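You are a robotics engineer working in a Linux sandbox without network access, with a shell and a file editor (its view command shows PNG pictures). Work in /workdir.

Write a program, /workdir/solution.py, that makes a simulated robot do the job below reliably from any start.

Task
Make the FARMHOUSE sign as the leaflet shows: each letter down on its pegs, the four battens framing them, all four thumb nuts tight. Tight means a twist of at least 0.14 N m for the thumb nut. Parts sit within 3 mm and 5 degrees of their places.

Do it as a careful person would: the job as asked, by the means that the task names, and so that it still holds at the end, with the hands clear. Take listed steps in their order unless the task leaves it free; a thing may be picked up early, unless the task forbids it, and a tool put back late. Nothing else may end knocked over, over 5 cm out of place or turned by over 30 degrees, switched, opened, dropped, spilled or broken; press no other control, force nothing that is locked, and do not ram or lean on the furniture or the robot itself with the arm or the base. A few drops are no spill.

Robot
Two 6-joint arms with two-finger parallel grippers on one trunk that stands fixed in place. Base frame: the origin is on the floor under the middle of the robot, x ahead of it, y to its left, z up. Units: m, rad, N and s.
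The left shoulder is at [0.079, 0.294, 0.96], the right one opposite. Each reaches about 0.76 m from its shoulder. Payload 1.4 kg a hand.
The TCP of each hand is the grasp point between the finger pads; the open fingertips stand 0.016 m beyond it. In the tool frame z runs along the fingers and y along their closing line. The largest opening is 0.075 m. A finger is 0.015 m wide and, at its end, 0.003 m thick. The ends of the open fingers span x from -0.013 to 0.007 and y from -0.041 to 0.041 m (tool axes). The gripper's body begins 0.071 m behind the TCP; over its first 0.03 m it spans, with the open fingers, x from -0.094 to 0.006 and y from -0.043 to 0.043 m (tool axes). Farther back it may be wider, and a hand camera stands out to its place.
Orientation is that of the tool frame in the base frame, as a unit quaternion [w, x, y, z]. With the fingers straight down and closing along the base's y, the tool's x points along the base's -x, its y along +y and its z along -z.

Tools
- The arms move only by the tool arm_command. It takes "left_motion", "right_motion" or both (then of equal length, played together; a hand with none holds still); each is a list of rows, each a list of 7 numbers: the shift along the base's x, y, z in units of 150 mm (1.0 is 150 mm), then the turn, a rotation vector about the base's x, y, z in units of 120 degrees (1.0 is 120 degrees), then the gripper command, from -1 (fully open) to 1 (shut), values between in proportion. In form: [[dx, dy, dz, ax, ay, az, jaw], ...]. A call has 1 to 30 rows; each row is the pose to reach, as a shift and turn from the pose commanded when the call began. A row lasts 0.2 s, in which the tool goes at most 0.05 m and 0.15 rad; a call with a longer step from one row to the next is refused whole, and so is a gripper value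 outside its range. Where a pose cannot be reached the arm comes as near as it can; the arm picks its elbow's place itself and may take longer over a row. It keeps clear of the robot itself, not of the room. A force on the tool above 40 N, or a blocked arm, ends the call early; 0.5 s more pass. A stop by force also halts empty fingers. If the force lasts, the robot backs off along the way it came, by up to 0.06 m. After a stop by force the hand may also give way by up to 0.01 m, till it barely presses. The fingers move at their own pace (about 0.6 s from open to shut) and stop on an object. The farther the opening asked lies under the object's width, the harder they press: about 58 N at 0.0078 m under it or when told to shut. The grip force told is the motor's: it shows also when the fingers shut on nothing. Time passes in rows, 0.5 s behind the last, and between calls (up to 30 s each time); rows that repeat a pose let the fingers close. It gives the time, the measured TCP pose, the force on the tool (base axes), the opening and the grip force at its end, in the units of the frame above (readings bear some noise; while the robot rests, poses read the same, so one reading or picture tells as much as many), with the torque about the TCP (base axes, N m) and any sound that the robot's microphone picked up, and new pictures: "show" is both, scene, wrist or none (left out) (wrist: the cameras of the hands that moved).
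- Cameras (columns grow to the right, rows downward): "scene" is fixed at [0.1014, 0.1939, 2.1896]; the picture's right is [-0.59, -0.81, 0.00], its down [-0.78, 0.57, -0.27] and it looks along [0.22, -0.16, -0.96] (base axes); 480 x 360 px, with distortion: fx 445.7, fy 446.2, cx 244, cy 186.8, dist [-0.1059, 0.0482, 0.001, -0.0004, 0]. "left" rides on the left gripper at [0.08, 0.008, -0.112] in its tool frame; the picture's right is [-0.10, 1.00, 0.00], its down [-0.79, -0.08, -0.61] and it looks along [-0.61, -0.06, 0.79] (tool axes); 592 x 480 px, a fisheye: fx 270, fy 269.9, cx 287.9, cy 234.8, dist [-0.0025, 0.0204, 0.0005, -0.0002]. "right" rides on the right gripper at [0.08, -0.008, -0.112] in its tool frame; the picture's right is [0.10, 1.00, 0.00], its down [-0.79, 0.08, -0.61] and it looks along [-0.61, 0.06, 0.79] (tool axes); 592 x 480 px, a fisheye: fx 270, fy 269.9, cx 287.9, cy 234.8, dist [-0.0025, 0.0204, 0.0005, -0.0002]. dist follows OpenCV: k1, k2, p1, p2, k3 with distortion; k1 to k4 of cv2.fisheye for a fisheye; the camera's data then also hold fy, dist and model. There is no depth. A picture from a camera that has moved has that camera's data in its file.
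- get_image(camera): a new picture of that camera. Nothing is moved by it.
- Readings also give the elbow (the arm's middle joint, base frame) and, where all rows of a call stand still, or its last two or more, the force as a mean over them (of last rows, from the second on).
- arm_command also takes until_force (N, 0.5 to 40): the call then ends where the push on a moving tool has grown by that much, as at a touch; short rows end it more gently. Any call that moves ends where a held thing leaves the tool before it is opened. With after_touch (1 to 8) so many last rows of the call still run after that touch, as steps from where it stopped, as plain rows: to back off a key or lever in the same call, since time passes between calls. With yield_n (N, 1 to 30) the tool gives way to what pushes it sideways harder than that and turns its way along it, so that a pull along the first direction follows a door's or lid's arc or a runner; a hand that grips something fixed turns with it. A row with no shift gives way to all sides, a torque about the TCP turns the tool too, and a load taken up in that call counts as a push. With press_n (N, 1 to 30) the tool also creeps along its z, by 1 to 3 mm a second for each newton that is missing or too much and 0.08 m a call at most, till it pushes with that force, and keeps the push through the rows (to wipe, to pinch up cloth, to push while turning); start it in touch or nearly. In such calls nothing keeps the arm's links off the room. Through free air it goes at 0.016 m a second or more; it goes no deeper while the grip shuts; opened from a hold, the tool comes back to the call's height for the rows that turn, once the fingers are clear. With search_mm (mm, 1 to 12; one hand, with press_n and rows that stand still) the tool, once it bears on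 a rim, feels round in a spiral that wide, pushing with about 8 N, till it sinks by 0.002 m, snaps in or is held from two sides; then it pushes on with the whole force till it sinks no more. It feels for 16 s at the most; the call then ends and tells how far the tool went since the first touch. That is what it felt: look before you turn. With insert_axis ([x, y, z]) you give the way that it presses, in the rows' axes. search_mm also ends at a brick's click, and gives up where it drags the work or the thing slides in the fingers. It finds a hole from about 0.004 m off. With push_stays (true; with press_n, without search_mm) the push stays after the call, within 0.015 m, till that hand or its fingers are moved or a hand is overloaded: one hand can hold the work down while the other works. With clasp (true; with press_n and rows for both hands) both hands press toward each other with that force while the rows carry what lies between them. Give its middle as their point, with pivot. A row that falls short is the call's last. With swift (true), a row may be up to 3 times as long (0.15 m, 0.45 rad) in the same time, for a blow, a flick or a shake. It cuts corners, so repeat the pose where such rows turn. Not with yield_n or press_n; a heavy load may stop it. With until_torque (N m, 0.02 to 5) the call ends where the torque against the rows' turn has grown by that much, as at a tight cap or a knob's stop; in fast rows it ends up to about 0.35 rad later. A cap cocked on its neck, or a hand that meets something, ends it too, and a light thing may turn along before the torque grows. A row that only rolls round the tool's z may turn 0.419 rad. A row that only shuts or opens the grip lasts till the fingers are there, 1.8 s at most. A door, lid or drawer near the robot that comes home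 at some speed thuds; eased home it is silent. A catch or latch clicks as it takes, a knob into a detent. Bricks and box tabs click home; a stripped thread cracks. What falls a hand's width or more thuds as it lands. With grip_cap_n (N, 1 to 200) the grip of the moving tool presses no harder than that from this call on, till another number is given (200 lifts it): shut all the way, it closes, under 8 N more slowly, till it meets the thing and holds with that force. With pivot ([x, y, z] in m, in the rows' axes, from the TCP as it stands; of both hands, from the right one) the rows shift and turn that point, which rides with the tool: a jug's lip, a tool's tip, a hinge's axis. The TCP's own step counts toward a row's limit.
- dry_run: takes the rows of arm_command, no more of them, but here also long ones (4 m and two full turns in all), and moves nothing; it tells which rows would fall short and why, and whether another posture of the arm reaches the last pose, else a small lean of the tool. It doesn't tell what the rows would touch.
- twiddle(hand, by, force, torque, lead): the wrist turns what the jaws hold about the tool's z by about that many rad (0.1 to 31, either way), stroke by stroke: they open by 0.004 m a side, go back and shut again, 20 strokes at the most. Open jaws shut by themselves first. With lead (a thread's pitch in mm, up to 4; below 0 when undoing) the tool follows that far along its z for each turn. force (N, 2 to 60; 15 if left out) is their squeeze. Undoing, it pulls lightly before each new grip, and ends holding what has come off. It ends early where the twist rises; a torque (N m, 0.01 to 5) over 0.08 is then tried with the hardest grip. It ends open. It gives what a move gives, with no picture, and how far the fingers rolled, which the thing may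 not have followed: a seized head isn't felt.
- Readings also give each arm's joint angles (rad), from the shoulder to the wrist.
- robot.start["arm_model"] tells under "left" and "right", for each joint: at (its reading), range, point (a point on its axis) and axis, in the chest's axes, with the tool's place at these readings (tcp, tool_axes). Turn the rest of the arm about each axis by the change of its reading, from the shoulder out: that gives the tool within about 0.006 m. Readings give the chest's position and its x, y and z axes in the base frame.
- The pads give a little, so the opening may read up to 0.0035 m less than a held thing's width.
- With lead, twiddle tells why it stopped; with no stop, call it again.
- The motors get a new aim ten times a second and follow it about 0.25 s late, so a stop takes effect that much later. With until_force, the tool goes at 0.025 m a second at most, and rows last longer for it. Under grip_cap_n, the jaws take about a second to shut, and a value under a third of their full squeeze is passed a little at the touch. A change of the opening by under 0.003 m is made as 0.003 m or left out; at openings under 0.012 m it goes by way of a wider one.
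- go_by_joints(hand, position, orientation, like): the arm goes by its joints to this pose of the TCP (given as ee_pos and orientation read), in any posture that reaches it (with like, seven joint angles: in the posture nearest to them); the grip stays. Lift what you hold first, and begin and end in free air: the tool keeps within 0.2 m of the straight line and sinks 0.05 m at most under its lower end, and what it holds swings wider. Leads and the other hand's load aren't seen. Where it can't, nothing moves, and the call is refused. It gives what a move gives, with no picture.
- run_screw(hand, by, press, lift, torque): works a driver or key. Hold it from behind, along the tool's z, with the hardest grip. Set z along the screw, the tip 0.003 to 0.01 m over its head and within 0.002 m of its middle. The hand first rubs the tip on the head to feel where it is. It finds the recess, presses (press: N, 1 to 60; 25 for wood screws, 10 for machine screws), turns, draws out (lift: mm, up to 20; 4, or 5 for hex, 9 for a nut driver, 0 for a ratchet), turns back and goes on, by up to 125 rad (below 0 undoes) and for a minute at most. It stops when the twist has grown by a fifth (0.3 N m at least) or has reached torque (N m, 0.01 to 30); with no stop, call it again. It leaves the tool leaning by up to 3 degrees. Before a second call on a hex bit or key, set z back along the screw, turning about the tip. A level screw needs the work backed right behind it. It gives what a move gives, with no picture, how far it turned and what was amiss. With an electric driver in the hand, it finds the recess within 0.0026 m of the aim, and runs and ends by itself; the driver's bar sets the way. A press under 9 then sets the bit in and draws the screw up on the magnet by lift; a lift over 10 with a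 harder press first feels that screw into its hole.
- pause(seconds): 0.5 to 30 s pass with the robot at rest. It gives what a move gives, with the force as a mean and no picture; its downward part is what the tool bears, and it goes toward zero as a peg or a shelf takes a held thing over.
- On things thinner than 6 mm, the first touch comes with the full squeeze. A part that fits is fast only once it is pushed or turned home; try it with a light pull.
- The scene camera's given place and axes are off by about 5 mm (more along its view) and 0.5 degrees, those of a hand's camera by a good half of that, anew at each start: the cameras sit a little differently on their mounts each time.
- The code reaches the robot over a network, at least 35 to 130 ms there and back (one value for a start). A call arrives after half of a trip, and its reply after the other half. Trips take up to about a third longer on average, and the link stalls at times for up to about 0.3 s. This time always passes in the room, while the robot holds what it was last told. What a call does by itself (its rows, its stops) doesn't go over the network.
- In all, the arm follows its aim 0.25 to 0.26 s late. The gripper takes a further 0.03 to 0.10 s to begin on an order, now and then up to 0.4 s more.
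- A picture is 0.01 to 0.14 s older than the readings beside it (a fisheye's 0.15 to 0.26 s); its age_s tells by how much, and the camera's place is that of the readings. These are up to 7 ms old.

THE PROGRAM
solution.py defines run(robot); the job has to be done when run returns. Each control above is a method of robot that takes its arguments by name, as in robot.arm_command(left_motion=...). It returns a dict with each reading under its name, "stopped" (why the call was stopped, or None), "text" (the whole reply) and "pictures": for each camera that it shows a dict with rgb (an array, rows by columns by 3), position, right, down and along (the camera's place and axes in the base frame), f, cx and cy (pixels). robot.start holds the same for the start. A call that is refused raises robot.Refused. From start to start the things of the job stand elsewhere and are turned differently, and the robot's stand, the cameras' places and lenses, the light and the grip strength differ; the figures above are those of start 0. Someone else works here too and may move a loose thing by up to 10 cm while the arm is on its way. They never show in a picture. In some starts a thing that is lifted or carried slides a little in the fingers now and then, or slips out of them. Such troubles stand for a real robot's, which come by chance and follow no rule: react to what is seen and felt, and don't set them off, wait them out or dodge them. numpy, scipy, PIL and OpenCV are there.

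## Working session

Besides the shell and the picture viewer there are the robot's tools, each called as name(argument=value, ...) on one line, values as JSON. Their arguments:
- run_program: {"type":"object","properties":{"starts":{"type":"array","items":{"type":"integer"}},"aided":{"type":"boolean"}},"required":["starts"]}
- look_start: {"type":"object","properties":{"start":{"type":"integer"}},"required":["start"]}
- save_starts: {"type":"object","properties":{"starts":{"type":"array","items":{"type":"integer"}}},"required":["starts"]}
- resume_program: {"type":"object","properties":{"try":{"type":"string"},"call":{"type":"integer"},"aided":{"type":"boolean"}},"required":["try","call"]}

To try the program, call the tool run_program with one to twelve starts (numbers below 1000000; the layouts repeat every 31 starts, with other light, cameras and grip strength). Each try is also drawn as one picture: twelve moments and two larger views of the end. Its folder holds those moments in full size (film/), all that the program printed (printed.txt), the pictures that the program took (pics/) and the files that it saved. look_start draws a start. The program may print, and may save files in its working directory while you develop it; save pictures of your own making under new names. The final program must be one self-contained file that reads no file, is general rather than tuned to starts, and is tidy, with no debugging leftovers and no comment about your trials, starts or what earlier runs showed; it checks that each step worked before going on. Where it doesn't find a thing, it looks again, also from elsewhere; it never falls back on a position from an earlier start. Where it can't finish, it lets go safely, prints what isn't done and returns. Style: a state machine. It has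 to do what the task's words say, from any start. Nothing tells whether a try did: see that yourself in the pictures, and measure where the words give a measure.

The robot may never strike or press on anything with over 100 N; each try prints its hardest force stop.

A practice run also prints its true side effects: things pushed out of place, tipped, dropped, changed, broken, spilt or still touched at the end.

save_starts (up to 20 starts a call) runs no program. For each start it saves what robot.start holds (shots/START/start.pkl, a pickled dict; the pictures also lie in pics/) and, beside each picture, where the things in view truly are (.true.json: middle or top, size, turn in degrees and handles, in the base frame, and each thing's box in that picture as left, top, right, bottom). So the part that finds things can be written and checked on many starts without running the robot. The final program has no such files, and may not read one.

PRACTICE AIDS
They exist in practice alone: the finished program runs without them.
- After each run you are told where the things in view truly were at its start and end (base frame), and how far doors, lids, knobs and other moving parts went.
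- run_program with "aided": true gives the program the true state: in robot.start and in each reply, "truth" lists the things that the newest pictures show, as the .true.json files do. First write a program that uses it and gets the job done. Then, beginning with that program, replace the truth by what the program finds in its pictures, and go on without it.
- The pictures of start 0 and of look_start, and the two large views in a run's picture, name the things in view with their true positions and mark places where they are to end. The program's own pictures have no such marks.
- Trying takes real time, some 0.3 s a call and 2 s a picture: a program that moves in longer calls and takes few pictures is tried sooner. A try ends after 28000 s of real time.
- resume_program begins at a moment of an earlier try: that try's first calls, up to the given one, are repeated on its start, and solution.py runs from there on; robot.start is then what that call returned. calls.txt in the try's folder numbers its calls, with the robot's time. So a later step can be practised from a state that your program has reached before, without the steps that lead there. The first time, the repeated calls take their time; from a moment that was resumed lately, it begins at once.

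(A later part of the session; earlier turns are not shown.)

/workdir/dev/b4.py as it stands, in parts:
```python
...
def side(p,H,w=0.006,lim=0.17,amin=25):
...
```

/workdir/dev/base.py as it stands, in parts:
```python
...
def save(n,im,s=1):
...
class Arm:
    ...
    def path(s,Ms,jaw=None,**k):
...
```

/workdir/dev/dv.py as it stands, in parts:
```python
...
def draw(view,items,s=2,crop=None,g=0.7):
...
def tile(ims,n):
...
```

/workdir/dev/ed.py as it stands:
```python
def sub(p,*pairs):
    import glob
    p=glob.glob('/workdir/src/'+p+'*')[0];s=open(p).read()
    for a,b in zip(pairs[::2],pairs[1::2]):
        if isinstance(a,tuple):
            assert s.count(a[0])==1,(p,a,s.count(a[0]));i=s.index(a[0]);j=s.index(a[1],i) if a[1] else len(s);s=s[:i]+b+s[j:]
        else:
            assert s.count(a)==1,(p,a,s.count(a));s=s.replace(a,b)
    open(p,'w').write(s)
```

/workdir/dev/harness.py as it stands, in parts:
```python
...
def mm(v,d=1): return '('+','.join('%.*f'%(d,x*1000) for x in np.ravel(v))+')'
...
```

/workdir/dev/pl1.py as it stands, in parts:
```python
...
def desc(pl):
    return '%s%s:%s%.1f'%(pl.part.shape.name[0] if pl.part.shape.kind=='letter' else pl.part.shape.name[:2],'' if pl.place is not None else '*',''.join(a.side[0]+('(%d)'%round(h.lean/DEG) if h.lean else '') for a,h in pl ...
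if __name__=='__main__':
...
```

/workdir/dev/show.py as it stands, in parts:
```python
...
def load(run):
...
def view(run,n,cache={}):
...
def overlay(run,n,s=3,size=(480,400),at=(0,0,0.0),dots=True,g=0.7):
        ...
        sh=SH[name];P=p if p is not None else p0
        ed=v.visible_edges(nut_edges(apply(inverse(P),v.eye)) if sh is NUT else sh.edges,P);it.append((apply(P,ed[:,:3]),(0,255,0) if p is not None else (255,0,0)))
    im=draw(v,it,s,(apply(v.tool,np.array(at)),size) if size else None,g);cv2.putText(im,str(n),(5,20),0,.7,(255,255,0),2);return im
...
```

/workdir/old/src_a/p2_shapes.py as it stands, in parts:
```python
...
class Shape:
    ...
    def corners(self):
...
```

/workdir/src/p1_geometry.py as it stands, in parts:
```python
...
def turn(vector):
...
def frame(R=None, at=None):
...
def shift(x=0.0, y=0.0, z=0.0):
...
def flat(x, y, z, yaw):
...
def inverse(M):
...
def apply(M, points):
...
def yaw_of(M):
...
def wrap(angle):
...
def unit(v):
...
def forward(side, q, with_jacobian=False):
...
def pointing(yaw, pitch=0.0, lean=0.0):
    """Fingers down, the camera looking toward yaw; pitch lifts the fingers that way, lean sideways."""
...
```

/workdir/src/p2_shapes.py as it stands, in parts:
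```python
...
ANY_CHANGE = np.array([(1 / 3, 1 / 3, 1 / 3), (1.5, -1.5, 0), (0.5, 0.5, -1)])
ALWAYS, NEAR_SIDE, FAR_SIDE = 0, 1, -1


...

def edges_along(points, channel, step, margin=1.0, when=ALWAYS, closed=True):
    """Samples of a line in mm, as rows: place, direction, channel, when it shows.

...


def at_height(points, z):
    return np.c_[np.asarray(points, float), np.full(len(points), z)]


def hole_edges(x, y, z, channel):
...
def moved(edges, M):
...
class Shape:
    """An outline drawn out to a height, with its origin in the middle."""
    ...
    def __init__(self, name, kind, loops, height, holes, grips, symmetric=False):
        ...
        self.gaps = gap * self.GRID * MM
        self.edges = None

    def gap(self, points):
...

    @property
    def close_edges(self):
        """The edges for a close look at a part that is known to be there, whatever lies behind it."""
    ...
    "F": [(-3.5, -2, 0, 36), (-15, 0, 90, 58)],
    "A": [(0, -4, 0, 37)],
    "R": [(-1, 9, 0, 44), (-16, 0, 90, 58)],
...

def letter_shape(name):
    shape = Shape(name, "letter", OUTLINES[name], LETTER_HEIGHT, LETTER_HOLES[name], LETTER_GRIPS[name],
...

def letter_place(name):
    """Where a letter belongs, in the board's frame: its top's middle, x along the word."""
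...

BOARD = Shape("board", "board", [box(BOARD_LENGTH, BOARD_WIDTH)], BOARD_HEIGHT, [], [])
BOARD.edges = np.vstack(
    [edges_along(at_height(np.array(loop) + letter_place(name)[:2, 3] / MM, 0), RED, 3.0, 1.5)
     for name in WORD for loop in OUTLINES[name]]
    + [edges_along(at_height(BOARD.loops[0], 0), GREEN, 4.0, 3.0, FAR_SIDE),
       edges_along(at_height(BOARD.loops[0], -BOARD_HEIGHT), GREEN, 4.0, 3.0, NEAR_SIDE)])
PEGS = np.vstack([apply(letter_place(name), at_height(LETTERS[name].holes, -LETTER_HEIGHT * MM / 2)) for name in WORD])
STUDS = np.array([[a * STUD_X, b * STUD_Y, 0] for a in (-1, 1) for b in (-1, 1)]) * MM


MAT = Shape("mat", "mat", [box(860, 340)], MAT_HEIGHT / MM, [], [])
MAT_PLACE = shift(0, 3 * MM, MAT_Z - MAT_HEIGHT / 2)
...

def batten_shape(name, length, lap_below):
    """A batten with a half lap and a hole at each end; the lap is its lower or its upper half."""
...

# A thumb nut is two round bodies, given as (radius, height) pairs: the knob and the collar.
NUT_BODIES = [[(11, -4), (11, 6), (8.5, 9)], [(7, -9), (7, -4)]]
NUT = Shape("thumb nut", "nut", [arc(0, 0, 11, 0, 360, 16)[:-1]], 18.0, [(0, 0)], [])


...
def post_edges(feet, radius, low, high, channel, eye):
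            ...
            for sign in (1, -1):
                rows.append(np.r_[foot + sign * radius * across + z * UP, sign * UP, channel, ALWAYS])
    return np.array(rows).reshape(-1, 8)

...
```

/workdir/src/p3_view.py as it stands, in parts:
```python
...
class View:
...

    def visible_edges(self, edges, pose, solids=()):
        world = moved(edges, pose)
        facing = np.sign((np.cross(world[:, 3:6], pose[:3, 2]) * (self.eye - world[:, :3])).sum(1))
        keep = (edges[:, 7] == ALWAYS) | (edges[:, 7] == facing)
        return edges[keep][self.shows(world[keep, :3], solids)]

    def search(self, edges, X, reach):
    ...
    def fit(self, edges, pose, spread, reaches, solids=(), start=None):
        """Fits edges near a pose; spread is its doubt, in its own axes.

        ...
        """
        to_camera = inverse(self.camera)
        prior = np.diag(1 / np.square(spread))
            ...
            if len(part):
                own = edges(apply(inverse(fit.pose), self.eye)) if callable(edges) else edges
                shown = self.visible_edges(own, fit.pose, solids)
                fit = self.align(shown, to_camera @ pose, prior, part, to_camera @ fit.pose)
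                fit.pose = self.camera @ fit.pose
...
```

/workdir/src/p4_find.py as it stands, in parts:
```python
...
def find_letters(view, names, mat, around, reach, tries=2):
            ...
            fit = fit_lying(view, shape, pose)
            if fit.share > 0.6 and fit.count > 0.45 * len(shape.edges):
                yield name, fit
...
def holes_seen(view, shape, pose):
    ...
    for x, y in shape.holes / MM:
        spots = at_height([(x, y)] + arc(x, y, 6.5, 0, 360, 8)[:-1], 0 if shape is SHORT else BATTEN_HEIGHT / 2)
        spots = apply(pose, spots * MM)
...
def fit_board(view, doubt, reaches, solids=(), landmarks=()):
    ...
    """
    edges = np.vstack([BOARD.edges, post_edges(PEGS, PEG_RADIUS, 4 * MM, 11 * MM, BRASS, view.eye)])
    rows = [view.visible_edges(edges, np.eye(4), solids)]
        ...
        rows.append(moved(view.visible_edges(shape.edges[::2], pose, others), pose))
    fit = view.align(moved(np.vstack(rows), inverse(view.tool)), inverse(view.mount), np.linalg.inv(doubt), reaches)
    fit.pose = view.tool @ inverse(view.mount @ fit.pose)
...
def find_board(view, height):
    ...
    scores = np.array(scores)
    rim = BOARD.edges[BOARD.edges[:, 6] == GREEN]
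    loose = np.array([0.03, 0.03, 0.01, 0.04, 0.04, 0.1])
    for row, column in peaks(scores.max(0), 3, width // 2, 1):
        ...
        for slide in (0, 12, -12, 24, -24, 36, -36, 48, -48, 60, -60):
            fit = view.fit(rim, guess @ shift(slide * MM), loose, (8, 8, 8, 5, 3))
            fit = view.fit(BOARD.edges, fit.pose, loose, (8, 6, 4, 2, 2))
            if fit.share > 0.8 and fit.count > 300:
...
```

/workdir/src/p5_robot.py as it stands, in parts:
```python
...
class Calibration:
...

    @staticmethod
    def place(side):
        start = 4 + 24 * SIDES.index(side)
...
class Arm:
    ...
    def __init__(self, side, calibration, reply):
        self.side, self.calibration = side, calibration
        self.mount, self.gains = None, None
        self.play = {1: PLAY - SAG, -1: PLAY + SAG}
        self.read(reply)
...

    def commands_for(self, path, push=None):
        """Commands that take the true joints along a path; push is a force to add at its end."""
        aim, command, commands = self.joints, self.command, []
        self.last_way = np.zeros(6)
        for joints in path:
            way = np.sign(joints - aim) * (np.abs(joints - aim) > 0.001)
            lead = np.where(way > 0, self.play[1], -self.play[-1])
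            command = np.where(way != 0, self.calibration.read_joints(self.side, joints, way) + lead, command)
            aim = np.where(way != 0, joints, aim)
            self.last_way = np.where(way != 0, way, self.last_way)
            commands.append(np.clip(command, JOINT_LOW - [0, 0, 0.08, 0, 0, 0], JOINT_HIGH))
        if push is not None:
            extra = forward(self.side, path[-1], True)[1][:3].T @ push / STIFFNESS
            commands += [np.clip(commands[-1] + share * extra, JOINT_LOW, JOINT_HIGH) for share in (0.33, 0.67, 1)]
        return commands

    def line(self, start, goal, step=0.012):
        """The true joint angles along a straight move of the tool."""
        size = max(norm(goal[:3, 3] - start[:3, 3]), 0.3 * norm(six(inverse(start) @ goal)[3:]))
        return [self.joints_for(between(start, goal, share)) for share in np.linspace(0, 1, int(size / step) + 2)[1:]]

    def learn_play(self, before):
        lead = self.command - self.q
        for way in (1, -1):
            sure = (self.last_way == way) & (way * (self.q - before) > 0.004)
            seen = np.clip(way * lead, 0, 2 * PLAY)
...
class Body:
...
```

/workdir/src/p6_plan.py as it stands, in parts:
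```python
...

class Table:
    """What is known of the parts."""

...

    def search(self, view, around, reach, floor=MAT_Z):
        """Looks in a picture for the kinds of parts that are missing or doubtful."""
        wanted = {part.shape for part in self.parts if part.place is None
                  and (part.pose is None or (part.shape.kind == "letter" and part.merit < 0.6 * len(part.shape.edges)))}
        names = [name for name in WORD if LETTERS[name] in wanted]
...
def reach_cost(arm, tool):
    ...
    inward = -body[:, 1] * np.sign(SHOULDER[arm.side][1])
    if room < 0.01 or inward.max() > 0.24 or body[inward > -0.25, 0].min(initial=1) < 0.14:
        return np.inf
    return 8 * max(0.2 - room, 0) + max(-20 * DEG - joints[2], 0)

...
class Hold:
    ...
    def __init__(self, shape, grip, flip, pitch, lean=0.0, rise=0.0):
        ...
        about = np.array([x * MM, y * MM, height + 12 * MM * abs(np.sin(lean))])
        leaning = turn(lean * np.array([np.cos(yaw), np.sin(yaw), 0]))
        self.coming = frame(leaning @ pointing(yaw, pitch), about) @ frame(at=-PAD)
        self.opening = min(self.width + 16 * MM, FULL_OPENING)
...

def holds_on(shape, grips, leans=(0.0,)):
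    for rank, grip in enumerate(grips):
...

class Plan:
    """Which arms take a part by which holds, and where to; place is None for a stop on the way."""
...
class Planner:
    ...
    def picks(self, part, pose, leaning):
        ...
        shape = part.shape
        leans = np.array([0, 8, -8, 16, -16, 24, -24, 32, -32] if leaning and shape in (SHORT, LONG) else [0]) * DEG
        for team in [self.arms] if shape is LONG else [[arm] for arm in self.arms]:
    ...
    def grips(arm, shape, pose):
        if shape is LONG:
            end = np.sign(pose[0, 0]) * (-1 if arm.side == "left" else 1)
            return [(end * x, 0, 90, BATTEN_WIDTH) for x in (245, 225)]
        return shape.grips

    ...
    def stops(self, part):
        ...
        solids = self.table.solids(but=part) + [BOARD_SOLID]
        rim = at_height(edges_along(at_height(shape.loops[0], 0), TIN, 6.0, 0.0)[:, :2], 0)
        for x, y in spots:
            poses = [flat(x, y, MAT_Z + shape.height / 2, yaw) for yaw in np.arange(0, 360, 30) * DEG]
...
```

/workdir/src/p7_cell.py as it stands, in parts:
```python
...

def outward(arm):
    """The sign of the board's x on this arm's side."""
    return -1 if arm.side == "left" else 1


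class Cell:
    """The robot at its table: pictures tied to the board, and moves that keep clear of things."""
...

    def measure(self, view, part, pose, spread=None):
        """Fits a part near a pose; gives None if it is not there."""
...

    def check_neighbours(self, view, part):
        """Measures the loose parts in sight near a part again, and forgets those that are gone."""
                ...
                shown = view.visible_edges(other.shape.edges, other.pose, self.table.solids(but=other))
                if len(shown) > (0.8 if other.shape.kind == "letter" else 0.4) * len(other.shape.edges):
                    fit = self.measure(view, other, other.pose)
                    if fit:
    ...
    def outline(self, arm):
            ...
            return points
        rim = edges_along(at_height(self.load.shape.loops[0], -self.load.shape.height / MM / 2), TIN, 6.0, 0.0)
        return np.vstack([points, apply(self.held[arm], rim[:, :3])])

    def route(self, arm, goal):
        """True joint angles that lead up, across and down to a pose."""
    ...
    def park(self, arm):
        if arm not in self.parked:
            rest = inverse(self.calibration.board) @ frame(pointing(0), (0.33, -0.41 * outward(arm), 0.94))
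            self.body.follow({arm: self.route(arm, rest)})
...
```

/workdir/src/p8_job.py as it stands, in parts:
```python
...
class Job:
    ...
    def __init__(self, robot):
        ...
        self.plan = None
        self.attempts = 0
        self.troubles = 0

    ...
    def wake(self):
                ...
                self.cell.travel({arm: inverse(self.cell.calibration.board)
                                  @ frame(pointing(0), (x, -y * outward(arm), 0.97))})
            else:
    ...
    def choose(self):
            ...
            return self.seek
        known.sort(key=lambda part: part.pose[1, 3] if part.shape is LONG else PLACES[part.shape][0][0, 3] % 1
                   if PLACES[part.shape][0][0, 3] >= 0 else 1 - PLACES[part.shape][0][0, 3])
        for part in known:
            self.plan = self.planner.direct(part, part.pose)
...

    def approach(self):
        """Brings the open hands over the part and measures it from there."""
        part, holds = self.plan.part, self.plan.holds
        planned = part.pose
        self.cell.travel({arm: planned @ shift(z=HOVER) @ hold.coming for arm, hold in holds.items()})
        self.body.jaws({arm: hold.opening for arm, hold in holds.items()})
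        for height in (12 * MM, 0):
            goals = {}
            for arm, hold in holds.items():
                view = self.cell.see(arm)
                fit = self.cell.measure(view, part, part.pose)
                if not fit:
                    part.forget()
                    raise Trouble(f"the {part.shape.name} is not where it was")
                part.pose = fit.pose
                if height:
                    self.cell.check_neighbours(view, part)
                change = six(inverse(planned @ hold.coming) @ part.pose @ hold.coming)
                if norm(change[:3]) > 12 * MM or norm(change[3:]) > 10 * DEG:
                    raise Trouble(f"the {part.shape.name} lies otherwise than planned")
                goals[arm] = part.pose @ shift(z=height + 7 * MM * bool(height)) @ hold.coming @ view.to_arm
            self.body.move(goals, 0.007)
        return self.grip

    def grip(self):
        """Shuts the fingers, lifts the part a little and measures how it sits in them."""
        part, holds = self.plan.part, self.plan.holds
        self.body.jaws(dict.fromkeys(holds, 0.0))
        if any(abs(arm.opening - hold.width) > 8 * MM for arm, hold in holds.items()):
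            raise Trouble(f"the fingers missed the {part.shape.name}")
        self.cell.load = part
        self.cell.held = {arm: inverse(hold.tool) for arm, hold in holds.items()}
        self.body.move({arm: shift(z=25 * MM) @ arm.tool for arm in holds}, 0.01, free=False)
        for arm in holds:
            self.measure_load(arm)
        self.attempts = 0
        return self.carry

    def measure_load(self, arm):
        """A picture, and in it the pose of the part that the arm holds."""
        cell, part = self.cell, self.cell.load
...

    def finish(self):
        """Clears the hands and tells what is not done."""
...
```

View /workdir/v/o.png

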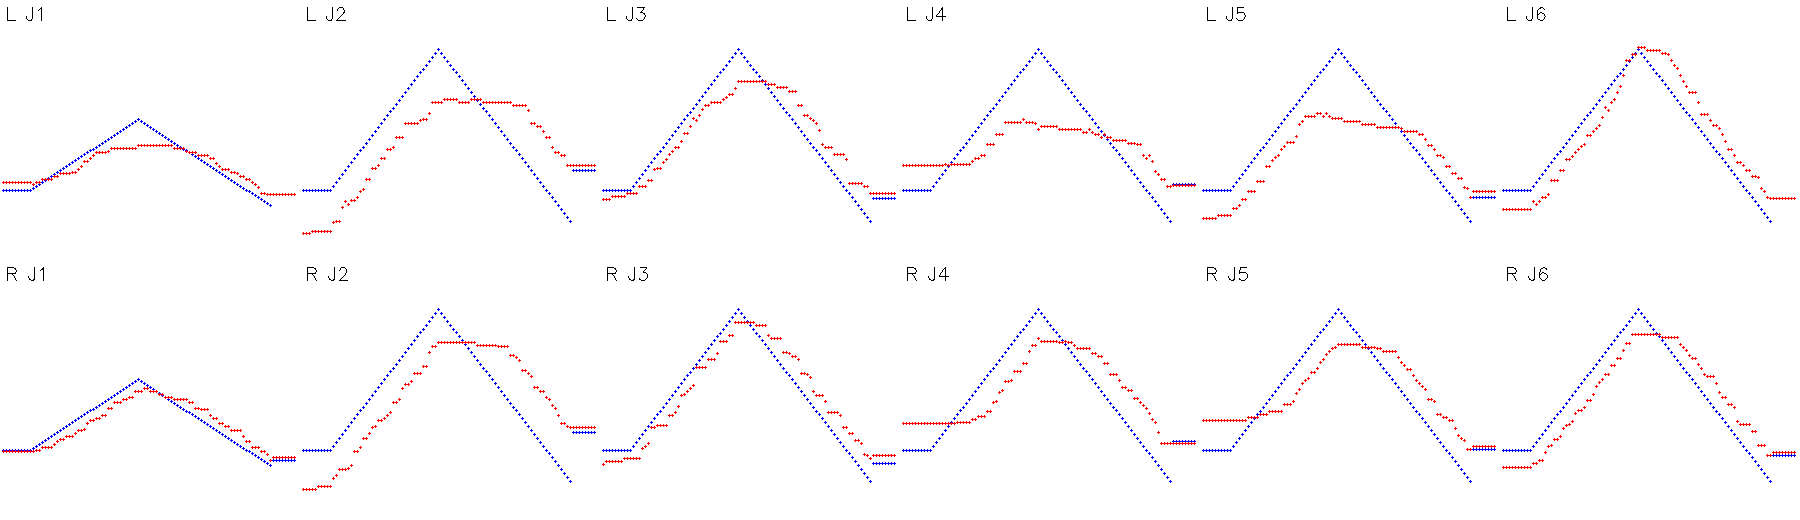

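```bash
cd /workdir/dev; cp -r ../src ../old/src_015; cat > x1.py <<'E'
from ed import sub
sub('p2',
'ALWAYS, NEAR_SIDE, FAR_SIDE = 0, 1, -1\n','',
('def edges_along','def at_height'),'''def edges_along(points, channel, step, margin=1.0, closed=True):
    """Samples of a line in mm, as rows: place, direction, channel.

    In the picture the channel has to rise toward the line's right.
    """
    points = np.asarray(points, float)
    rows = []
    for a, b in zip(points if closed else points[:-1], np.roll(points, -1, 0)):
        length = norm(b - a)
        end = min(margin, length / 2)
        count = max(1, round((length - 2 * end) / step))
        for s in end + (np.arange(count) + 0.5) * (length - 2 * end) / count:
            rows.append(np.r_[(a + s / length * (b - a)) * MM, (b - a) / length, channel])
    return np.array(rows)


''',
'''        self.edges = None
''','''        self.rim = edges_along(at_height(loops[0], -height / 2), ANY, 6.0, 0.0)[:, :3]
''',
('    @property\n    def close_edges','WORD = '),'''    def edges(self, eye):
        """The edges that show from an eye in the part's frame."""
        raise NotImplementedError

    def close_edges(self, eye):
        """The edges for a close look at a part that is known to be there, whatever lies behind it."""
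        edges = self.edges(eye)
        return np.c_[edges[:, :6], np.full(len(edges), ANY)]


''',
'''"A": [(0, -4, 0, 37)]''','''"A": [(4, 0, 90, 58), (-4, 0, 90, 58), (9, 0, 90, 58), (-9, 0, 90, 58)]''',
('def letter_shape','def letter_place'),'''class Letter(Shape):
    def __init__(self, name):
        super().__init__(name, "letter", OUTLINES[name], LETTER_HEIGHT, LETTER_HOLES[name], LETTER_GRIPS[name],
                         symmetric=name in "HOS")
        top = LETTER_HEIGHT / 2
        self.face = np.vstack([edges_along(at_height(loop, top), TIN, 2.0) for loop in self.loops])
        self.bores = np.vstack([hole_edges(x, y, top, TIN) for x, y in LETTER_HOLES[name]])
        self.size = len(self.face) + len(self.bores)

    def edges(self, eye):
        return np.vstack([self.face, self.bores])

    def close_edges(self, eye):
        channels = np.r_[np.full(len(self.face), ANY), np.full(len(self.bores), DIM)]
        return np.c_[self.edges(eye)[:, :6], channels]


LETTERS = {name: Letter(name) for name in WORD}


''',
('BOARD = Shape(','PEGS = '),'''BOARD = Shape("board", "board", [box(BOARD_LENGTH, BOARD_WIDTH)], BOARD_HEIGHT, [], [])
PRINT = np.vstack([edges_along(at_height(np.array(loop) + letter_place(name)[:2, 3] / MM, 0), RED, 3.0, 1.5)
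                   for name in WORD for loop in OUTLINES[name]])
BOARD_RIM = edges_along(at_height(BOARD.loops[0], 0), GREEN, 4.0, 3.0)
''',
'''for b in (-1, 1)]) * MM


MAT = ''','''for b in (-1, 1)]) * MM
MAT = ''',
('def batten_shape','# A thumb nut'),'''def board_rim(eye):
    """The board's outline against the mat: its upper edge on the far sides, its lower on the near ones."""
    rim = BOARD_RIM.copy()
    rim[(np.cross(rim[:, 3:6], UP) * (eye - rim[:, :3])).sum(1) > 0, 2] = MAT_Z
    return rim


def board_edges(eye):
    return np.vstack([PRINT, board_rim(eye)])


class Batten(Shape):
    """A batten with a half lap and a hole at each end; the lap is its lower or its upper half."""

    def __init__(self, name, length, lap_below, grips):
        end, half, top = length / 2, BATTEN_WIDTH / 2, BATTEN_HEIGHT / 2
        holes = [(-end + half, 0), (end - half, 0)]
        super().__init__(name, name, [box(length, BATTEN_WIDTH)], BATTEN_HEIGHT, holes, grips, symmetric=True)
        self.lap_top = 0.0 if lap_below else top
        up, step = (1 if lap_below else -1), end - BATTEN_WIDTH
        self.blocks = np.array([[(-step, -half, -top), (step, half, top)],
                                [(-end, -half, self.lap_top - top), (end, half, self.lap_top)]]) * MM
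        profile = np.array([(-end, 0, -top), (end, 0, -top), (end, 0, 0), (step, 0, 0), (step, 0, top),
                            (-step, 0, top), (-step, 0, 0), (-end, 0, 0)])[::up] * [1, 1, up]
        across = np.array([0, 1.0, 0])
        normals = np.cross(across, unit(np.roll(profile, -1, 0) - profile))
        rows = []
        for a, b, normal, before in zip(profile, np.roll(profile, -1, 0), normals, np.roll(normals, 1, 0)):
            for start, stop, left, right in ((a - half * across, b - half * across, -across, normal),
                                             (b + half * across, a + half * across, across, normal),
                                             (a + half * across, a - half * across, before, normal)):
                line = edges_along([start, stop], ORANGE, 2.0 if norm(stop - start) < 30 else 3.0, 1.5, closed=False)
                rows.append(np.c_[line, np.tile(np.r_[left, right], (len(line), 1))])
        self.corners = np.vstack(rows)
        self.bores = np.vstack([hole_edges(x, y, self.lap_top, DIM) for x, y in holes])

    def crossed(self, points, ways):
        """Which rays from points on the surface pass through the batten."""
        low, high = self.blocks[:, None, 0] + 0.3 * MM, self.blocks[:, None, 1] - 0.3 * MM
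        a, b = (low - points) / (ways + 1e-12), (high - points) / (ways + 1e-12)
        return (np.maximum(np.minimum(a, b).max(2), 0) < np.maximum(a, b).min(2)).any(0)

    def edges(self, eye):
        """Outer edges where one face shows, and creases where a side shows below a top."""
        edges, left, right = self.corners[:, :7].copy(), self.corners[:, 7:10], self.corners[:, 10:]
        sight = unit(eye - edges[:, :3])
        on_left, on_right = (left * sight).sum(1), (right * sight).sum(1)
        outer = (on_left * on_right < 0) & ~self.crossed(edges[:, :3], -sight)
        crease = (np.minimum(on_left, on_right) > 0.15) & (np.maximum(left[:, 2], right[:, 2]) > 0.5)
        edges[np.where(crease, right[:, 2] > 0.5, on_right > 0), 3:6] *= -1
        edges[crease, 6] = DIM
        edges = np.vstack([edges[outer | crease], self.bores])
        return edges[~self.crossed(edges[:, :3], unit(eye - edges[:, :3]))]

    def close_edges(self, eye):
        edges = super().close_edges(eye)
        return edges[np.abs(edges[:, 0] - eye[0]) < 0.25]


SHORT = Batten("short batten", BOARD_WIDTH, True, [(0, 0, 90, BATTEN_WIDTH)])
LONG = Batten("long batten", BOARD_LENGTH, False, [(x, 0, 90, BATTEN_WIDTH) for x in (245, -245, 225, -225)])

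''',
'sign * UP, channel, ALWAYS])\n    return np.array(rows).reshape(-1, 8)','sign * UP, channel])\n    return np.array(rows)',
'''NUT = Shape("thumb nut", "nut", [arc(0, 0, 11, 0, 360, 16)[:-1]], 18.0, [(0, 0)], [])
''','''NUT = Shape("thumb nut", "nut", [arc(0, 0, 11, 0, 360, 16)[:-1]], 18.0, [(0, 0)], [])
''')
sub('p3',
('    def visible_edges','    def search'),'''    def visible_edges(self, edges, pose, solids=()):
        """The edges of a thing at a pose that are in sight; edges is a function of the eye's place."""
        own = edges(apply(inverse(pose), self.eye))
        return own[self.shows(apply(pose, own[:, :3]), solids)]

''',
('''        """Fits edges near a pose; spread''','        to_camera'),'''        """Fits edges near a pose; spread is its doubt, in its own axes."""
''',
'''                own = edges(apply(inverse(fit.pose), self.eye)) if callable(edges) else edges
                shown = self.visible_edges(own, fit.pose, solids)
''','''                shown = self.visible_edges(edges, fit.pose, solids)
''')
sub('p4','0.45 * len(shape.edges)','0.45 * shape.size',
'0 if shape is SHORT else BATTEN_HEIGHT / 2)','shape.lap_top)',
('    edges = np.vstack([BOARD.edges, post','    fit = view.align(moved'),'''    def edges(eye):
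        return np.vstack([board_edges(eye), post_edges(PEGS, PEG_RADIUS, 4 * MM, 11 * MM, BRASS, eye),
                          post_edges(STUDS, STUD_RADIUS, 3 * MM, 26 * MM, ANY, eye)])

    rows = [view.visible_edges(edges, np.eye(4), solids)]
    for shape, pose in landmarks:
        others = [solid for solid in solids if solid[1] is not pose]
        rows.append(moved(view.visible_edges(shape.edges, pose, others)[::2], pose))
''',
'''    rim = BOARD.edges[BOARD.edges[:, 6] == GREEN]
''','','view.fit(rim, guess','view.fit(board_rim, guess','view.fit(BOARD.edges, fit.pose','view.fit(board_edges, fit.pose')
sub('p6','0.6 * len(part.shape.edges)','0.6 * part.shape.size',
'''        rim = at_height(edges_along(at_height(shape.loops[0], 0), TIN, 6.0, 0.0)[:, :2], 0)
''','''        rim = shape.rim * [1, 1, 0]
''',
'''            end = np.sign(pose[0, 0]) * (-1 if arm.side == "left" else 1)
            return [(end * x, 0, 90, BATTEN_WIDTH) for x in (245, 225)]
''','''            return [grip for grip in shape.grips if grip[0] * pose[0, 0] * arm.outward > 0]
''')
sub('p7','''def outward(arm):
    """The sign of the board's x on this arm's side."""
    return -1 if arm.side == "left" else 1


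''','','-0.41 * outward(arm)','-0.41 * arm.outward',
'''                if len(shown) > (0.8 if other.shape.kind == "letter" else 0.4) * len(other.shape.edges):
''','''                if len(shown) > 0.7 * len(other.shape.edges(apply(inverse(other.pose), view.eye))):
''',
('        rim = edges_along(at_height(self.load','    def route'),'''        return np.vstack([points, apply(self.held[arm], self.load.shape.rim)])

''')
sub('p5','''        self.side, self.calibration = side, calibration
''','''        self.side, self.calibration = side, calibration
        self.outward = -1 if side == "left" else 1
''')
E
python3 x1.py; sed -i 's/outward(arm)/arm.outward/g' ../src/p8_job.py
sed -i 's/ed=v.visible_edges(nut_edges(apply(inverse(P),v.eye)) if sh is NUT else sh.edges,P)/ed=v.visible_edges(nut_edges if sh is NUT else sh.close_edges,P)/' show.py
cat > e2.py <<'E'
from show import *
ims=[]
for n in (452,454,458):
    v,e=view('015_start5',n);p0=e['fits'][0][1]
    r=fit_lying(v,SHORT,p0);print(n,r.share,r.count,mm(six(inverse(p0)@r.pose)))
    for sl in (0,-4,4):
        f=v.fit(SHORT.close_edges,p0,IN_HAND,(9,6,4,2,2),start=p0@shift(sl*MM));print(n,'%.2f'%f.share,f.count,mm(six(inverse(p0)@f.pose)))
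        if sl==0: P=f.pose
    ed=v.visible_edges(SHORT.edges,P);pts=apply(P,ed[:,:3]);t=ed[:,3:6]@P[:3,:3].T
    right=unit(np.cross(t,v.eye-pts))
    ims.append(draw(v,[(pts[ed[:,6]==ORANGE],(0,255,0)),(pts[ed[:,6]==DIM],(0,0,255)),((pts+right*.0015)[::3],(255,255,255))],3,(P[:3,3]+P[:3,0]*0.02*np.sign(apply(inverse(P),v.eye)[0]),(400,720))))
save('o',tile(ims,3))
E
python3 e2.py
```

```text
452 0.9455782312925171 139 (-1.2,2.3,-1.1,-35.7,10.7,-1.6)
452 0.99 144 (-1.4,2.5,-1.5,-18.5,14.7,-2.3)
452 0.99 144 (-1.4,2.5,-1.5,-19.0,14.7,-2.2)
452 0.76 112 (2.3,2.3,0.4,-9.2,24.5,-1.7)
454 0.9194630872483222 137 (1.2,0.7,0.3,-8.7,-7.3,-1.5)
454 1.00 147 (0.7,0.9,-0.3,-16.4,0.2,0.6)
454 0.75 109 (-4.3,1.0,-1.3,-1.2,-35.4,-1.8)
454 1.00 147 (0.7,0.9,-0.3,-16.6,0.2,0.5)
458 0.7669902912621359 79 (4.7,-1.2,4.3,10.3,90.5,10.4)
458 0.63 66 (-0.1,0.2,-1.8,16.3,-11.6,-11.2)
458 0.64 71 (-2.5,0.0,-1.5,9.4,-28.5,-10.1)
458 0.97 98 (3.9,0.0,-1.0,14.9,6.8,-8.1)
```

View /workdir/v/o.png

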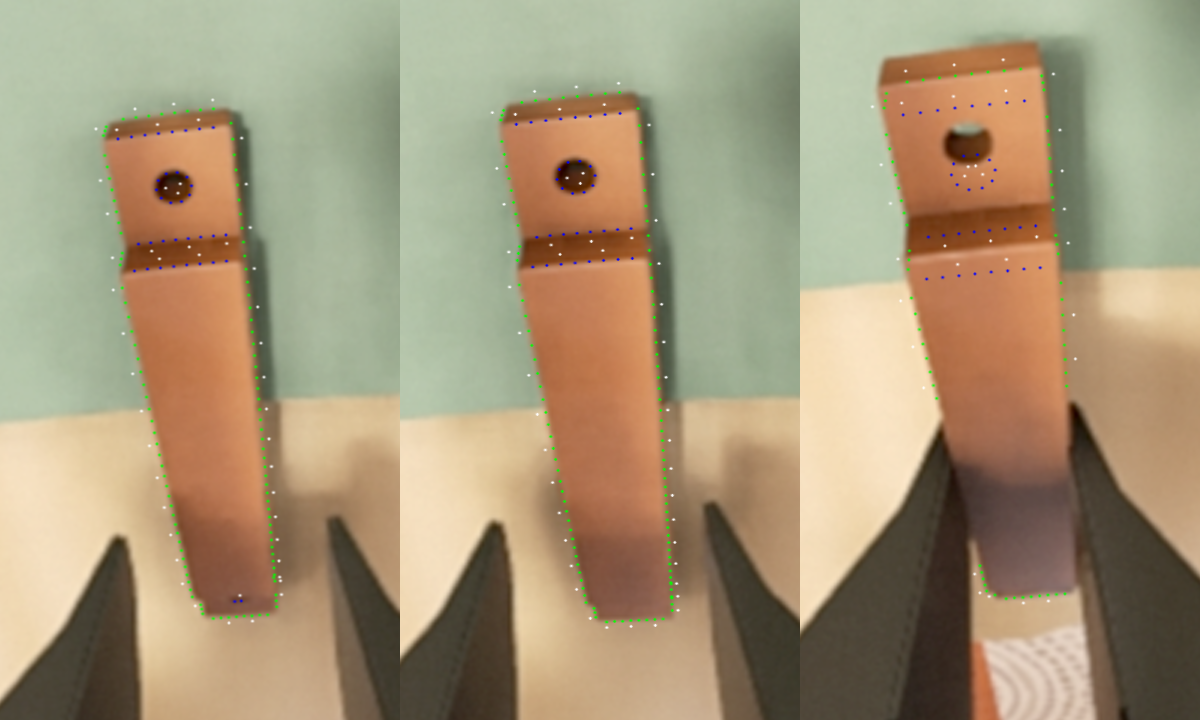

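```bash
cd /workdir/dev; cat > x2.py <<'E'
from ed import sub
sub('p5',
('    def commands_for','    def line'),'''    def commands_for(self, path, push=None):
        """Commands that take the true joints along a path; push is a force to add at its end."""
        aim, command, commands = self.joints, self.command, []
        present = np.clip(self.command - self.q, -1.6 * PLAY, 1.6 * PLAY) * (np.abs(path - aim).max(0) < 0.03)
        self.last_way = np.zeros(6)
        for joints in path:
            way = np.sign(joints - aim) * (np.abs(joints - aim) > 0.001)
            lead = np.where(way > 0, np.maximum(self.play[1], present), np.minimum(-self.play[-1], present))
            command = np.where(way != 0, self.calibration.read_joints(self.side, joints, way) + lead, command)
            aim = np.where(way != 0, joints, aim)
            self.last_way = np.where(way != 0, way, self.last_way)
            commands.append(np.clip(command, JOINT_LOW - [0, 0, 0.08, 0, 0, 0], JOINT_HIGH))
        if push is not None:
            extra = forward(self.side, path[-1], True)[1][:3].T @ push / STIFFNESS
            commands += [np.clip(commands[-1] + share * extra, JOINT_LOW, JOINT_HIGH) for share in (0.33, 0.67, 1)]
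        return commands

    def rates(self, point):
        """How a point that rides with the tool shifts and turns for each joint, in the board's axes."""
        M, J = forward(self.side, self.joints, True)
        board = self.calibration.board
        lever = apply(board, point) - M[:3, 3]
        return np.kron(np.eye(2), board[:3, :3].T) @ np.r_[J[:3] + np.cross(J[3:].T, lever).T, J[3:]]

''',
'''sure = (self.last_way == way) & (way * (self.q - before) > 0.004)''','''sure = (self.last_way == way) & ((way * (self.q - before) > 0.004) | (way * lead > self.play[way]))''')
sub('p6',
'''    return 8 * max(0.2 - room, 0) + max(-20 * DEG - joints[2], 0)''','''    return 8 * max(0.2 - room, 0) + max(-20 * DEG - joints[2], 0) + 60 * max(0.175 - near, 0)''',
'''    if room < 0.01 or inward.max() > 0.24 or body[inward > -0.25, 0].min(initial=1) < 0.14:''','''    near = body[inward > -0.25, 0].min(initial=1)
    if room < 0.01 or inward.max() > 0.24 or near < 0.14:''',
'''leaning = turn(lean * np.array([np.cos(yaw), np.sin(yaw), 0]))
        self.coming = frame(leaning @ pointing(yaw, pitch), about)''','''self.coming = frame(turn([lean, 0, 0]) @ pointing(yaw, pitch), about)''',
('def holds_on','class Plan:'),'''def holds_on(shape, grips, lean):
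    for rank, grip in enumerate(grips):
        for flip in (0, 180):
            for pitch in PITCHES:
                for rise in (0, 3 * MM):
                    hold = Hold(shape, grip, flip, pitch, lean, rise)
                    hold.cost += 0.2 * rank
                    yield hold


''',
('        leans = np.array([0, 8','    @staticmethod\n    def grips'),'''        leans = np.array([0, 8, -8, 16, -16, 22, -22, 28, -28] if leaning and isinstance(shape, Batten) else [0]) * DEG
        for team in [self.arms] if shape is LONG else [[arm] for arm in self.arms]:
            for lean in leans:
                options = {}
                for arm in team:
                    holds = holds_on(shape, self.grips(arm, shape, pose), lean)
                    if shape is LONG:
                        holds = [hold for hold in holds if hold.tool[0, 0] * hold.tool[0, 3] > 0]
                    costs = [(self.pick_cost(arm, part, pose, hold), hold) for hold in holds]
                    options[arm] = sorted((pair for pair in costs if np.isfinite(pair[0])), key=lambda pair: pair[0])
                if all(options.values()):
                    yield options

''')
sub('p7',
('    def measure(','    def check_neighbours'),'''    def measure(self, view, part, pose, spread=LYING):
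        """Fits a part near a pose; gives None if it is not there."""
        shape, others = part.shape, self.table.solids(but=part)
        if shape is NUT:
            fit = view.fit(nut_edges, pose, [0.01, 0.01, 0.004, 0.01, 0.01, 0.01], (6, 4, 3, 2, 2), others)
            return fit if fit.share > 0.75 and fit.count > 25 else None

        def starts():
            yield pose
            yield fit_lying(view, shape, pose, others).pose
            for slide in (3, -3, 6, -6, 9, -9):
                yield pose @ shift(slide * MM)

        best = Fit(pose)
        for start in starts():
            fit = view.fit(shape.close_edges, pose, spread, (6, 4, 2, 2), others, start=start)
            best = fit if fit.merit > best.merit else best
            if best.share > 0.94:
                break
        return best if best.share > 0.8 and best.count > 25 else None

    def locate(self, part, arms, spread=LYING):
        """Measures a part with the cameras of the hands that are at it, and gives their views."""
        views, poses = {}, {}
        for arm in arms:
            views[arm] = self.see(arm, learn=len(self.held) < 2)
            guess = views[arm].tool @ self.held[arm] if self.held else part.pose
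            fit = self.measure(views[arm], part, guess, spread)
            if not fit:
                raise Lost(part)
            poses[arm] = fit.pose
        part.pose = fit.pose
        if len(arms) == 2:
            ends = {self.end_of(arm, pose): pose for arm, pose in poses.items()}
            a, b = (apply(ends[end], np.r_[part.shape.holes[end], 0]) for end in (0, 1))
            across = unit(np.cross(ends[0][:3, 2] + ends[1][:3, 2], b - a))
            part.pose = frame(np.c_[unit(b - a), across, np.cross(unit(b - a), across)], (a + b) / 2)
        for arm in self.held:
            self.held[arm] = inverse(views[arm].tool) @ part.pose
        return views

    @staticmethod
    def end_of(arm, pose):
        """Which of a long batten's two holes is on this arm's side."""
        return int(pose[0, 0] * arm.outward > 0)

''')
sub('p6','''class Table:
''','''class Lost(Trouble):
    """A part is not where it should be."""

    def __init__(self, part):
        super().__init__(f"the {part.shape.name} does not show where it should be")
        part.forget()


class Table:
''')
sub('p8',
('        known.sort(key','        for part in known:'),'''        known.sort(key=lambda part: part.pose[1, 3] if part.shape is LONG else abs(PLACES[part.shape][0][0, 3]))
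''',
('    def approach(self)','    def finish(self)'),'''    def approach(self):
        """Brings the open hands over the part and measures it from there."""
        part, holds = self.plan.part, self.plan.holds
        planned = part.pose
        self.cell.travel({arm: shift(z=HOVER) @ planned @ hold.coming for arm, hold in holds.items()})
        self.body.jaws({arm: hold.opening for arm, hold in holds.items()})
        for height in (19 * MM, 0):
            views = self.cell.locate(part, holds)
            for arm, hold in holds.items():
                if height:
                    self.cell.check_neighbours(views[arm], part)
                change = six(inverse(planned @ hold.coming) @ part.pose @ hold.coming)
                if norm(change[:3]) > 12 * MM or norm(change[3:]) > 10 * DEG:
                    raise Trouble(f"the {part.shape.name} lies otherwise than planned")
            self.body.move({arm: shift(z=height) @ part.pose @ hold.coming @ views[arm].to_arm
                            for arm, hold in holds.items()}, 0.007)
        return self.grip

    def grip(self):
        """Shuts the fingers, lifts the part a little and measures how it sits in them."""
        part, holds = self.plan.part, self.plan.holds
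        self.body.jaws(dict.fromkeys(holds, 0.0))
        if any(abs(arm.opening - hold.width) > 8 * MM for arm, hold in holds.items()):
            raise Trouble(f"the fingers missed the {part.shape.name}")
        self.cell.load = part
        self.cell.held = {arm: inverse(hold.tool) for arm, hold in holds.items()}
        self.body.move({arm: shift(z=25 * MM) @ arm.tool for arm in holds}, 0.01, free=False)
        self.attempts, self.pinned = 0, set()
        return self.carry

    def sight_load(self):
        """Measures the held part, and keeps for each arm the tool's pose in that part's frame."""
        cell = self.cell
        views = cell.locate(cell.load, list(cell.held), IN_HAND)
        self.grasps = {arm: inverse(cell.held[arm]) @ view.to_arm for arm, view in views.items()}

    def tools_for(self, pose):
        return {arm: pose @ grasp for arm, grasp in self.grasps.items()}

    def carry(self):
        """Takes the part over its goal."""
        plan = self.plan
        self.sight_load()
        above = shift(z=10 * MM + (0 if plan.place is None else ENGAGE[plan.part.shape.kind])) @ plan.goal
        if len(self.grasps) == 1:
            self.cell.travel(self.tools_for(above))
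        else:
            height = STUD_HEIGHT + 12 * MM + LONG.height / 2
            for pose in (plan.part.pose, plan.goal):
                self.body.move(self.tools_for(flat(*pose[:2, 3], height, yaw_of(pose))), 0.012, free=False)
        return self.lay_down if plan.place is None else self.align

    def lay_down(self):
        """Sets the part down at its stop on the mat."""
        for height in (6 * MM, 0):
            self.sight_load()
            self.body.move(self.tools_for(shift(z=height) @ self.plan.goal), 0.005, free=False)
        return self.release

    def holes(self, pose):
        """The lower ends of the held part's holes at a pose."""
        shape = self.plan.part.shape
        return apply(pose, at_height(shape.holes, 0 if shape is LONG else -shape.height / 2))

    def align(self):
        """Steers the holes over their pegs or studs, just above the tips."""
        part = self.plan.part
        dither = 0.8 * MM * (self.attempts > 1) * np.array([np.cos(2.4 * self.attempts), np.sin(2.4 * self.attempts)])
        tips = shift(*dither, ENGAGE[part.shape.kind]) @ self.plan.goal
        for step in range(6):
            self.sight_load()
            steer = self.steer_one if len(self.grasps) == 1 else self.steer_two
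            if steer(tips, (0.9 + 0.2 * step) * MM):
                break
        else:
            self.sight_load()
        return self.insert

    def steer_one(self, tips, tolerance):
        """Corrects one hand so that its shoulder alone will lower the holes onto the tips; True if they are there."""
        (arm,), pose = self.grasps, self.plan.part.pose
        holes = self.holes(pose)
        rates = arm.rates(holes.mean(0))
        slope = rates[:3, 1] / rates[2, 1]
        errors = self.holes(tips) - holes
        height = -errors[:, 2].mean()
        misses = (errors + slope * height)[:, :2]
        worst = norm(misses, axis=1).max()
        if not 1.5 * MM < height < 7 * MM or worst > 5 * MM or np.ptp(errors[:, 2]) > 2.5 * MM:
            self.body.move(self.tools_for(shift(*(slope * 4 * MM)) @ tips), 0.003)
        elif worst > tolerance:
            wanted = np.r_[misses.mean(0), wrap(yaw_of(tips) - yaw_of(pose))]
            rates = np.r_[rates[:2] - np.outer(slope[:2], rates[2]), rates[5:]]
            self.body.follow({arm: [arm.joints + np.r_[0, 0, 0, np.linalg.solve(rates[:, 3:], wanted)]]})
        else:
            return True
        return False

    def steer_two(self, tips, tolerance):
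        """Corrects the hands whose end of a long batten is not on its stud yet; True if those ends are over the tips."""
        pose = self.plan.part.pose
        errors = self.holes(shift(z=4 * MM) @ tips) - self.holes(pose)
        loose = {arm: errors[self.cell.end_of(arm, pose)] for arm in self.grasps if arm not in self.pinned}
        if all(norm(error[:2]) < tolerance and abs(error[2]) < 2.5 * MM for error in loose.values()):
            return True
        self.body.move({arm: shift(*error) @ arm.tool for arm, error in loose.items()}, 0.003, free=False)
        return False

    def insert(self):
        """Lowers the holes onto their pins; where they stand on the tips, it lifts them for another try."""
        part = self.plan.part
        tips = shift(z=ENGAGE[part.shape.kind]) @ self.plan.goal
        over = self.tools_for(tips)
        loose = [arm for arm in over if arm not in self.pinned]
        if len(over) == 1:
            arm, = over
            drop = over[arm][2, 3] - 7.5 * MM - arm.tool[2, 3]
            swing = np.eye(6)[1] * drop / arm.rates(arm.tool[:3, 3])[2, 1]
            self.body.follow({arm: [arm.joints + share * swing for share in np.linspace(0, 1, 7)[1:]]}, free=False)
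        else:
            self.body.move({arm: shift(z=over[arm][2, 3] - 7.5 * MM - arm.tool[2, 3]) @ arm.tool for arm in loose},
                           0.002, free=False)
        self.pinned |= {arm for arm in loose if arm.tool[2, 3] < over[arm][2, 3] - 3.5 * MM}
        return self.seat if len(self.pinned) == len(over) else self.retry

    def seat(self):
        """Pushes the part down along its pins."""
        home = self.tools_for(self.plan.goal)
        self.body.move(home, 0.004, push=-5 * UP)
        if all(arm.tool[2, 3] < tool[2, 3] + 4 * MM for arm, tool in home.items()):
            return self.release
        self.pinned = set()
        return self.retry

    def retry(self):
        """Lifts the holes that have not gone on back over the tips."""
        over = self.tools_for(shift(z=ENGAGE[self.plan.part.shape.kind] + 9 * MM) @ self.plan.goal)
        self.body.move({arm: tool for arm, tool in over.items() if arm not in self.pinned}, 0.005, free=False)
        self.attempts += 1
        if self.attempts > 8:
            raise Trouble(f"the {self.plan.part.shape.name} does not go onto its pins")
        return self.align

    def release(self):
        """Lets go and draws the hands up."""
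        cell, arms = self.cell, list(self.cell.held)
        self.body.relax(arms)
        self.body.jaws({arm: min(arm.opening + 8 * MM, FULL_OPENING) for arm in arms})
        cell.load.pose = self.plan.goal
        cell.load, cell.held = None, {}
        self.body.move({arm: shift(z=HOVER) @ arm.tool for arm in arms}, 0.01)
        return self.check

    def check(self):
        """Measures where the part has come to lie."""
        part, goal = self.plan.part, self.plan.goal
        self.cell.locate(part, self.plan.holds)
        if self.plan.place is not None:
            if norm(self.holes(part.pose) - self.holes(goal), axis=1).max() > 2.5 * MM:
                raise Trouble(f"the {part.shape.name} is not down on its place")
            part.pose, part.place = goal, self.plan.place
        return self.choose

    def recover(self):
        """Puts down what is held and frees the hands."""
        cell = self.cell
        if self.plan:
            self.plan.part.failures += 1
        if cell.held and min(arm.opening for arm in cell.held) > 8 * MM:
            return self.finish
        if cell.load:
            cell.load.forget()
        cell.load, cell.held = None, {}
        for arm in cell.arms:
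            if arm not in cell.parked:
                if arm.jaw > 0.9:
                    self.body.jaws({arm: min(arm.opening + 10 * MM, FULL_OPENING)})
                self.body.move({arm: shift(z=HOVER) @ arm.tool})
        return self.choose

''',
'''        self.attempts = 0
        self.troubles''','''        self.attempts, self.pinned, self.grasps = 0, set(), {}
        self.troubles''')
E
python3 x2.py; sed -i 's/for a,h in pl.holds.items()),pl.cost)/for a,h in pl.holds.items()),pl.cost)/' pl1.py; (timeout 550 python3 pl1.py $(seq 0 15) > /tmp/a.txt & timeout 550 python3 pl1.py $(seq 16 30) > /tmp/b.txt; wait); cat /tmp/a.txt /tmp/b.txt | sed -E 's/ [FARMHOUSE]:[lr][01]\.[0-9]//g'
```

```text
0 sh:l0.1 sh:r0.6 lo:lr0.1 lo:lr0.8 1s
1 U*:r0.3 sh:l0.1 sh:r0.1 lo:lr0.9 lo*:l(16)r(16)2.6 lo:lr0.2 2s
2 sh:l0.1 sh:r0.1 lo:lr0.1 lo*:l(8)r(8)1.1 lo:lr0.1 1s
3 U*:r0.1 sh:l0.1 sh:r0.1 lo*:l(16)r(16)2.1 lo:lr0.1 lo*:l(-28)r(-28)6.8 lo:lr0.1 2s
4 sh:l0.1 sh:r0.1 lo:lr0.1 lo:lr0.8 1s
5 U*:r0.5 sh:l1.2 sh:r0.1 lo*:l(16)r(16)2.1 lo:lr0.1 lo*:l(22)r(22)5.1 lo:lr0.5 3s
6 sh:l0.7 sh:r0.6 lo:lr0.7 lo*:l(16)r(16)2.3 lo:lr0.1 1s
7 S:r2.1 sh:l0.1 sh:r0.1 lo:lr0.1 lo:lr0.7 1s
8 E*:r1.5 sh:r0.1 sh*:l(28)6.3 sh:l0.1 lo:lr0.9 lo*:l(16)r(16)2.7 lo:lr0.3 2s
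9 M:l2.8 sh:l0.1 sh*:r(-16)3.2 sh:r0.1 lo*:l(22)r(22)4.9 lo:lr0.1 STUCK['long batten'] 3s
10 H:r2.0 sh:r0.1 sh*:l(-8)2.1 sh:l0.1 lo:lr0.1 lo:lr0.2 1s
11 sh:l0.1 sh:r0.1 lo:lr0.1 lo:lr0.7 1s
12 U*:r0.1 sh:l0.1 sh:r0.1 lo:lr0.7 lo*:l(16)r(16)2.3 lo:lr0.1 2s
13 sh:l0.1 sh:r0.5 lo*:l(16)r(16)2.7 lo:lr0.1 lo*:l(22)r(22)6.1 lo:lr0.4 2s
14 sh:l0.1 sh*:r(-16)1.8 sh:r0.1 lo:lr0.1 lo:lr0.7 1s
15 sh:l0.1 sh:r0.2 lo:lr0.3 lo:lr0.7 1s
16 sh:l0.1 sh:r0.1 lo*:l(16)r(16)2.2 lo:lr0.1 lo:lr3.3 2s
17 sh:l0.1 sh:r1.4 lo:lr1.3 lo*:l(16)r(16)2.2 lo:lr0.2 1s
18 sh:l0.1 sh:r1.8 lo:lr0.1 lo:lr0.7 1s
19 U*:r0.1 sh:l0.1 sh:r0.1 lo:lr0.1 lo:lr0.8 1s
20 U*:r0.1 sh:r1.3 sh*:l(-16)3.0 sh:l0.1 lo:lr0.7 lo*:l(16)r(16)2.3 lo:lr0.1 2s
21 U*:r0.1 sh:l0.1 sh:r0.1 lo:lr0.1 lo:lr0.7 1s
22 H:l2.4 F:l5.0 sh:l0.1 sh:r0.2 lo:lr0.1 lo:lr0.1 1s
23 sh:l0.1 sh*:r(8)2.9 sh:r0.1 lo*:l(28)r(28)6.4 lo:lr0.1 lo*:l(-16)r(-16)3.7 lo:lr1.2 2s
24 U:r2.7 sh:l0.1 sh:r0.1 lo:lr0.6 lo*:l(16)r(16)2.1 lo:lr0.1 1s
25 sh:r0.4 sh*:l(16)3.1 sh:l0.1 lo:lr0.6 lo*:l(22)r(22)4.2 lo:lr0.1 1s
26 sh:l0.1 sh:r1.0 lo:lr0.2 lo:lr1.0 1s
27 sh:l0.1 sh:r0.1 lo:lr0.7 lo*:l(16)r(16)2.3 lo:lr0.2 1s
28 A:l2.1 U*:r0.1 F:l2.5 sh:l0.1 sh:r0.1 lo:lr0.2 lo:lr1.0 1s
29 M*:r0.3 sh:l0.1 sh:r0.1 lo:lr0.6 lo*:l(16)r(16)2.1 lo:lr0.1 5s
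30 sh:l0.1 sh:r0.1 lo:lr0.3 lo:lr0.6 1s
```

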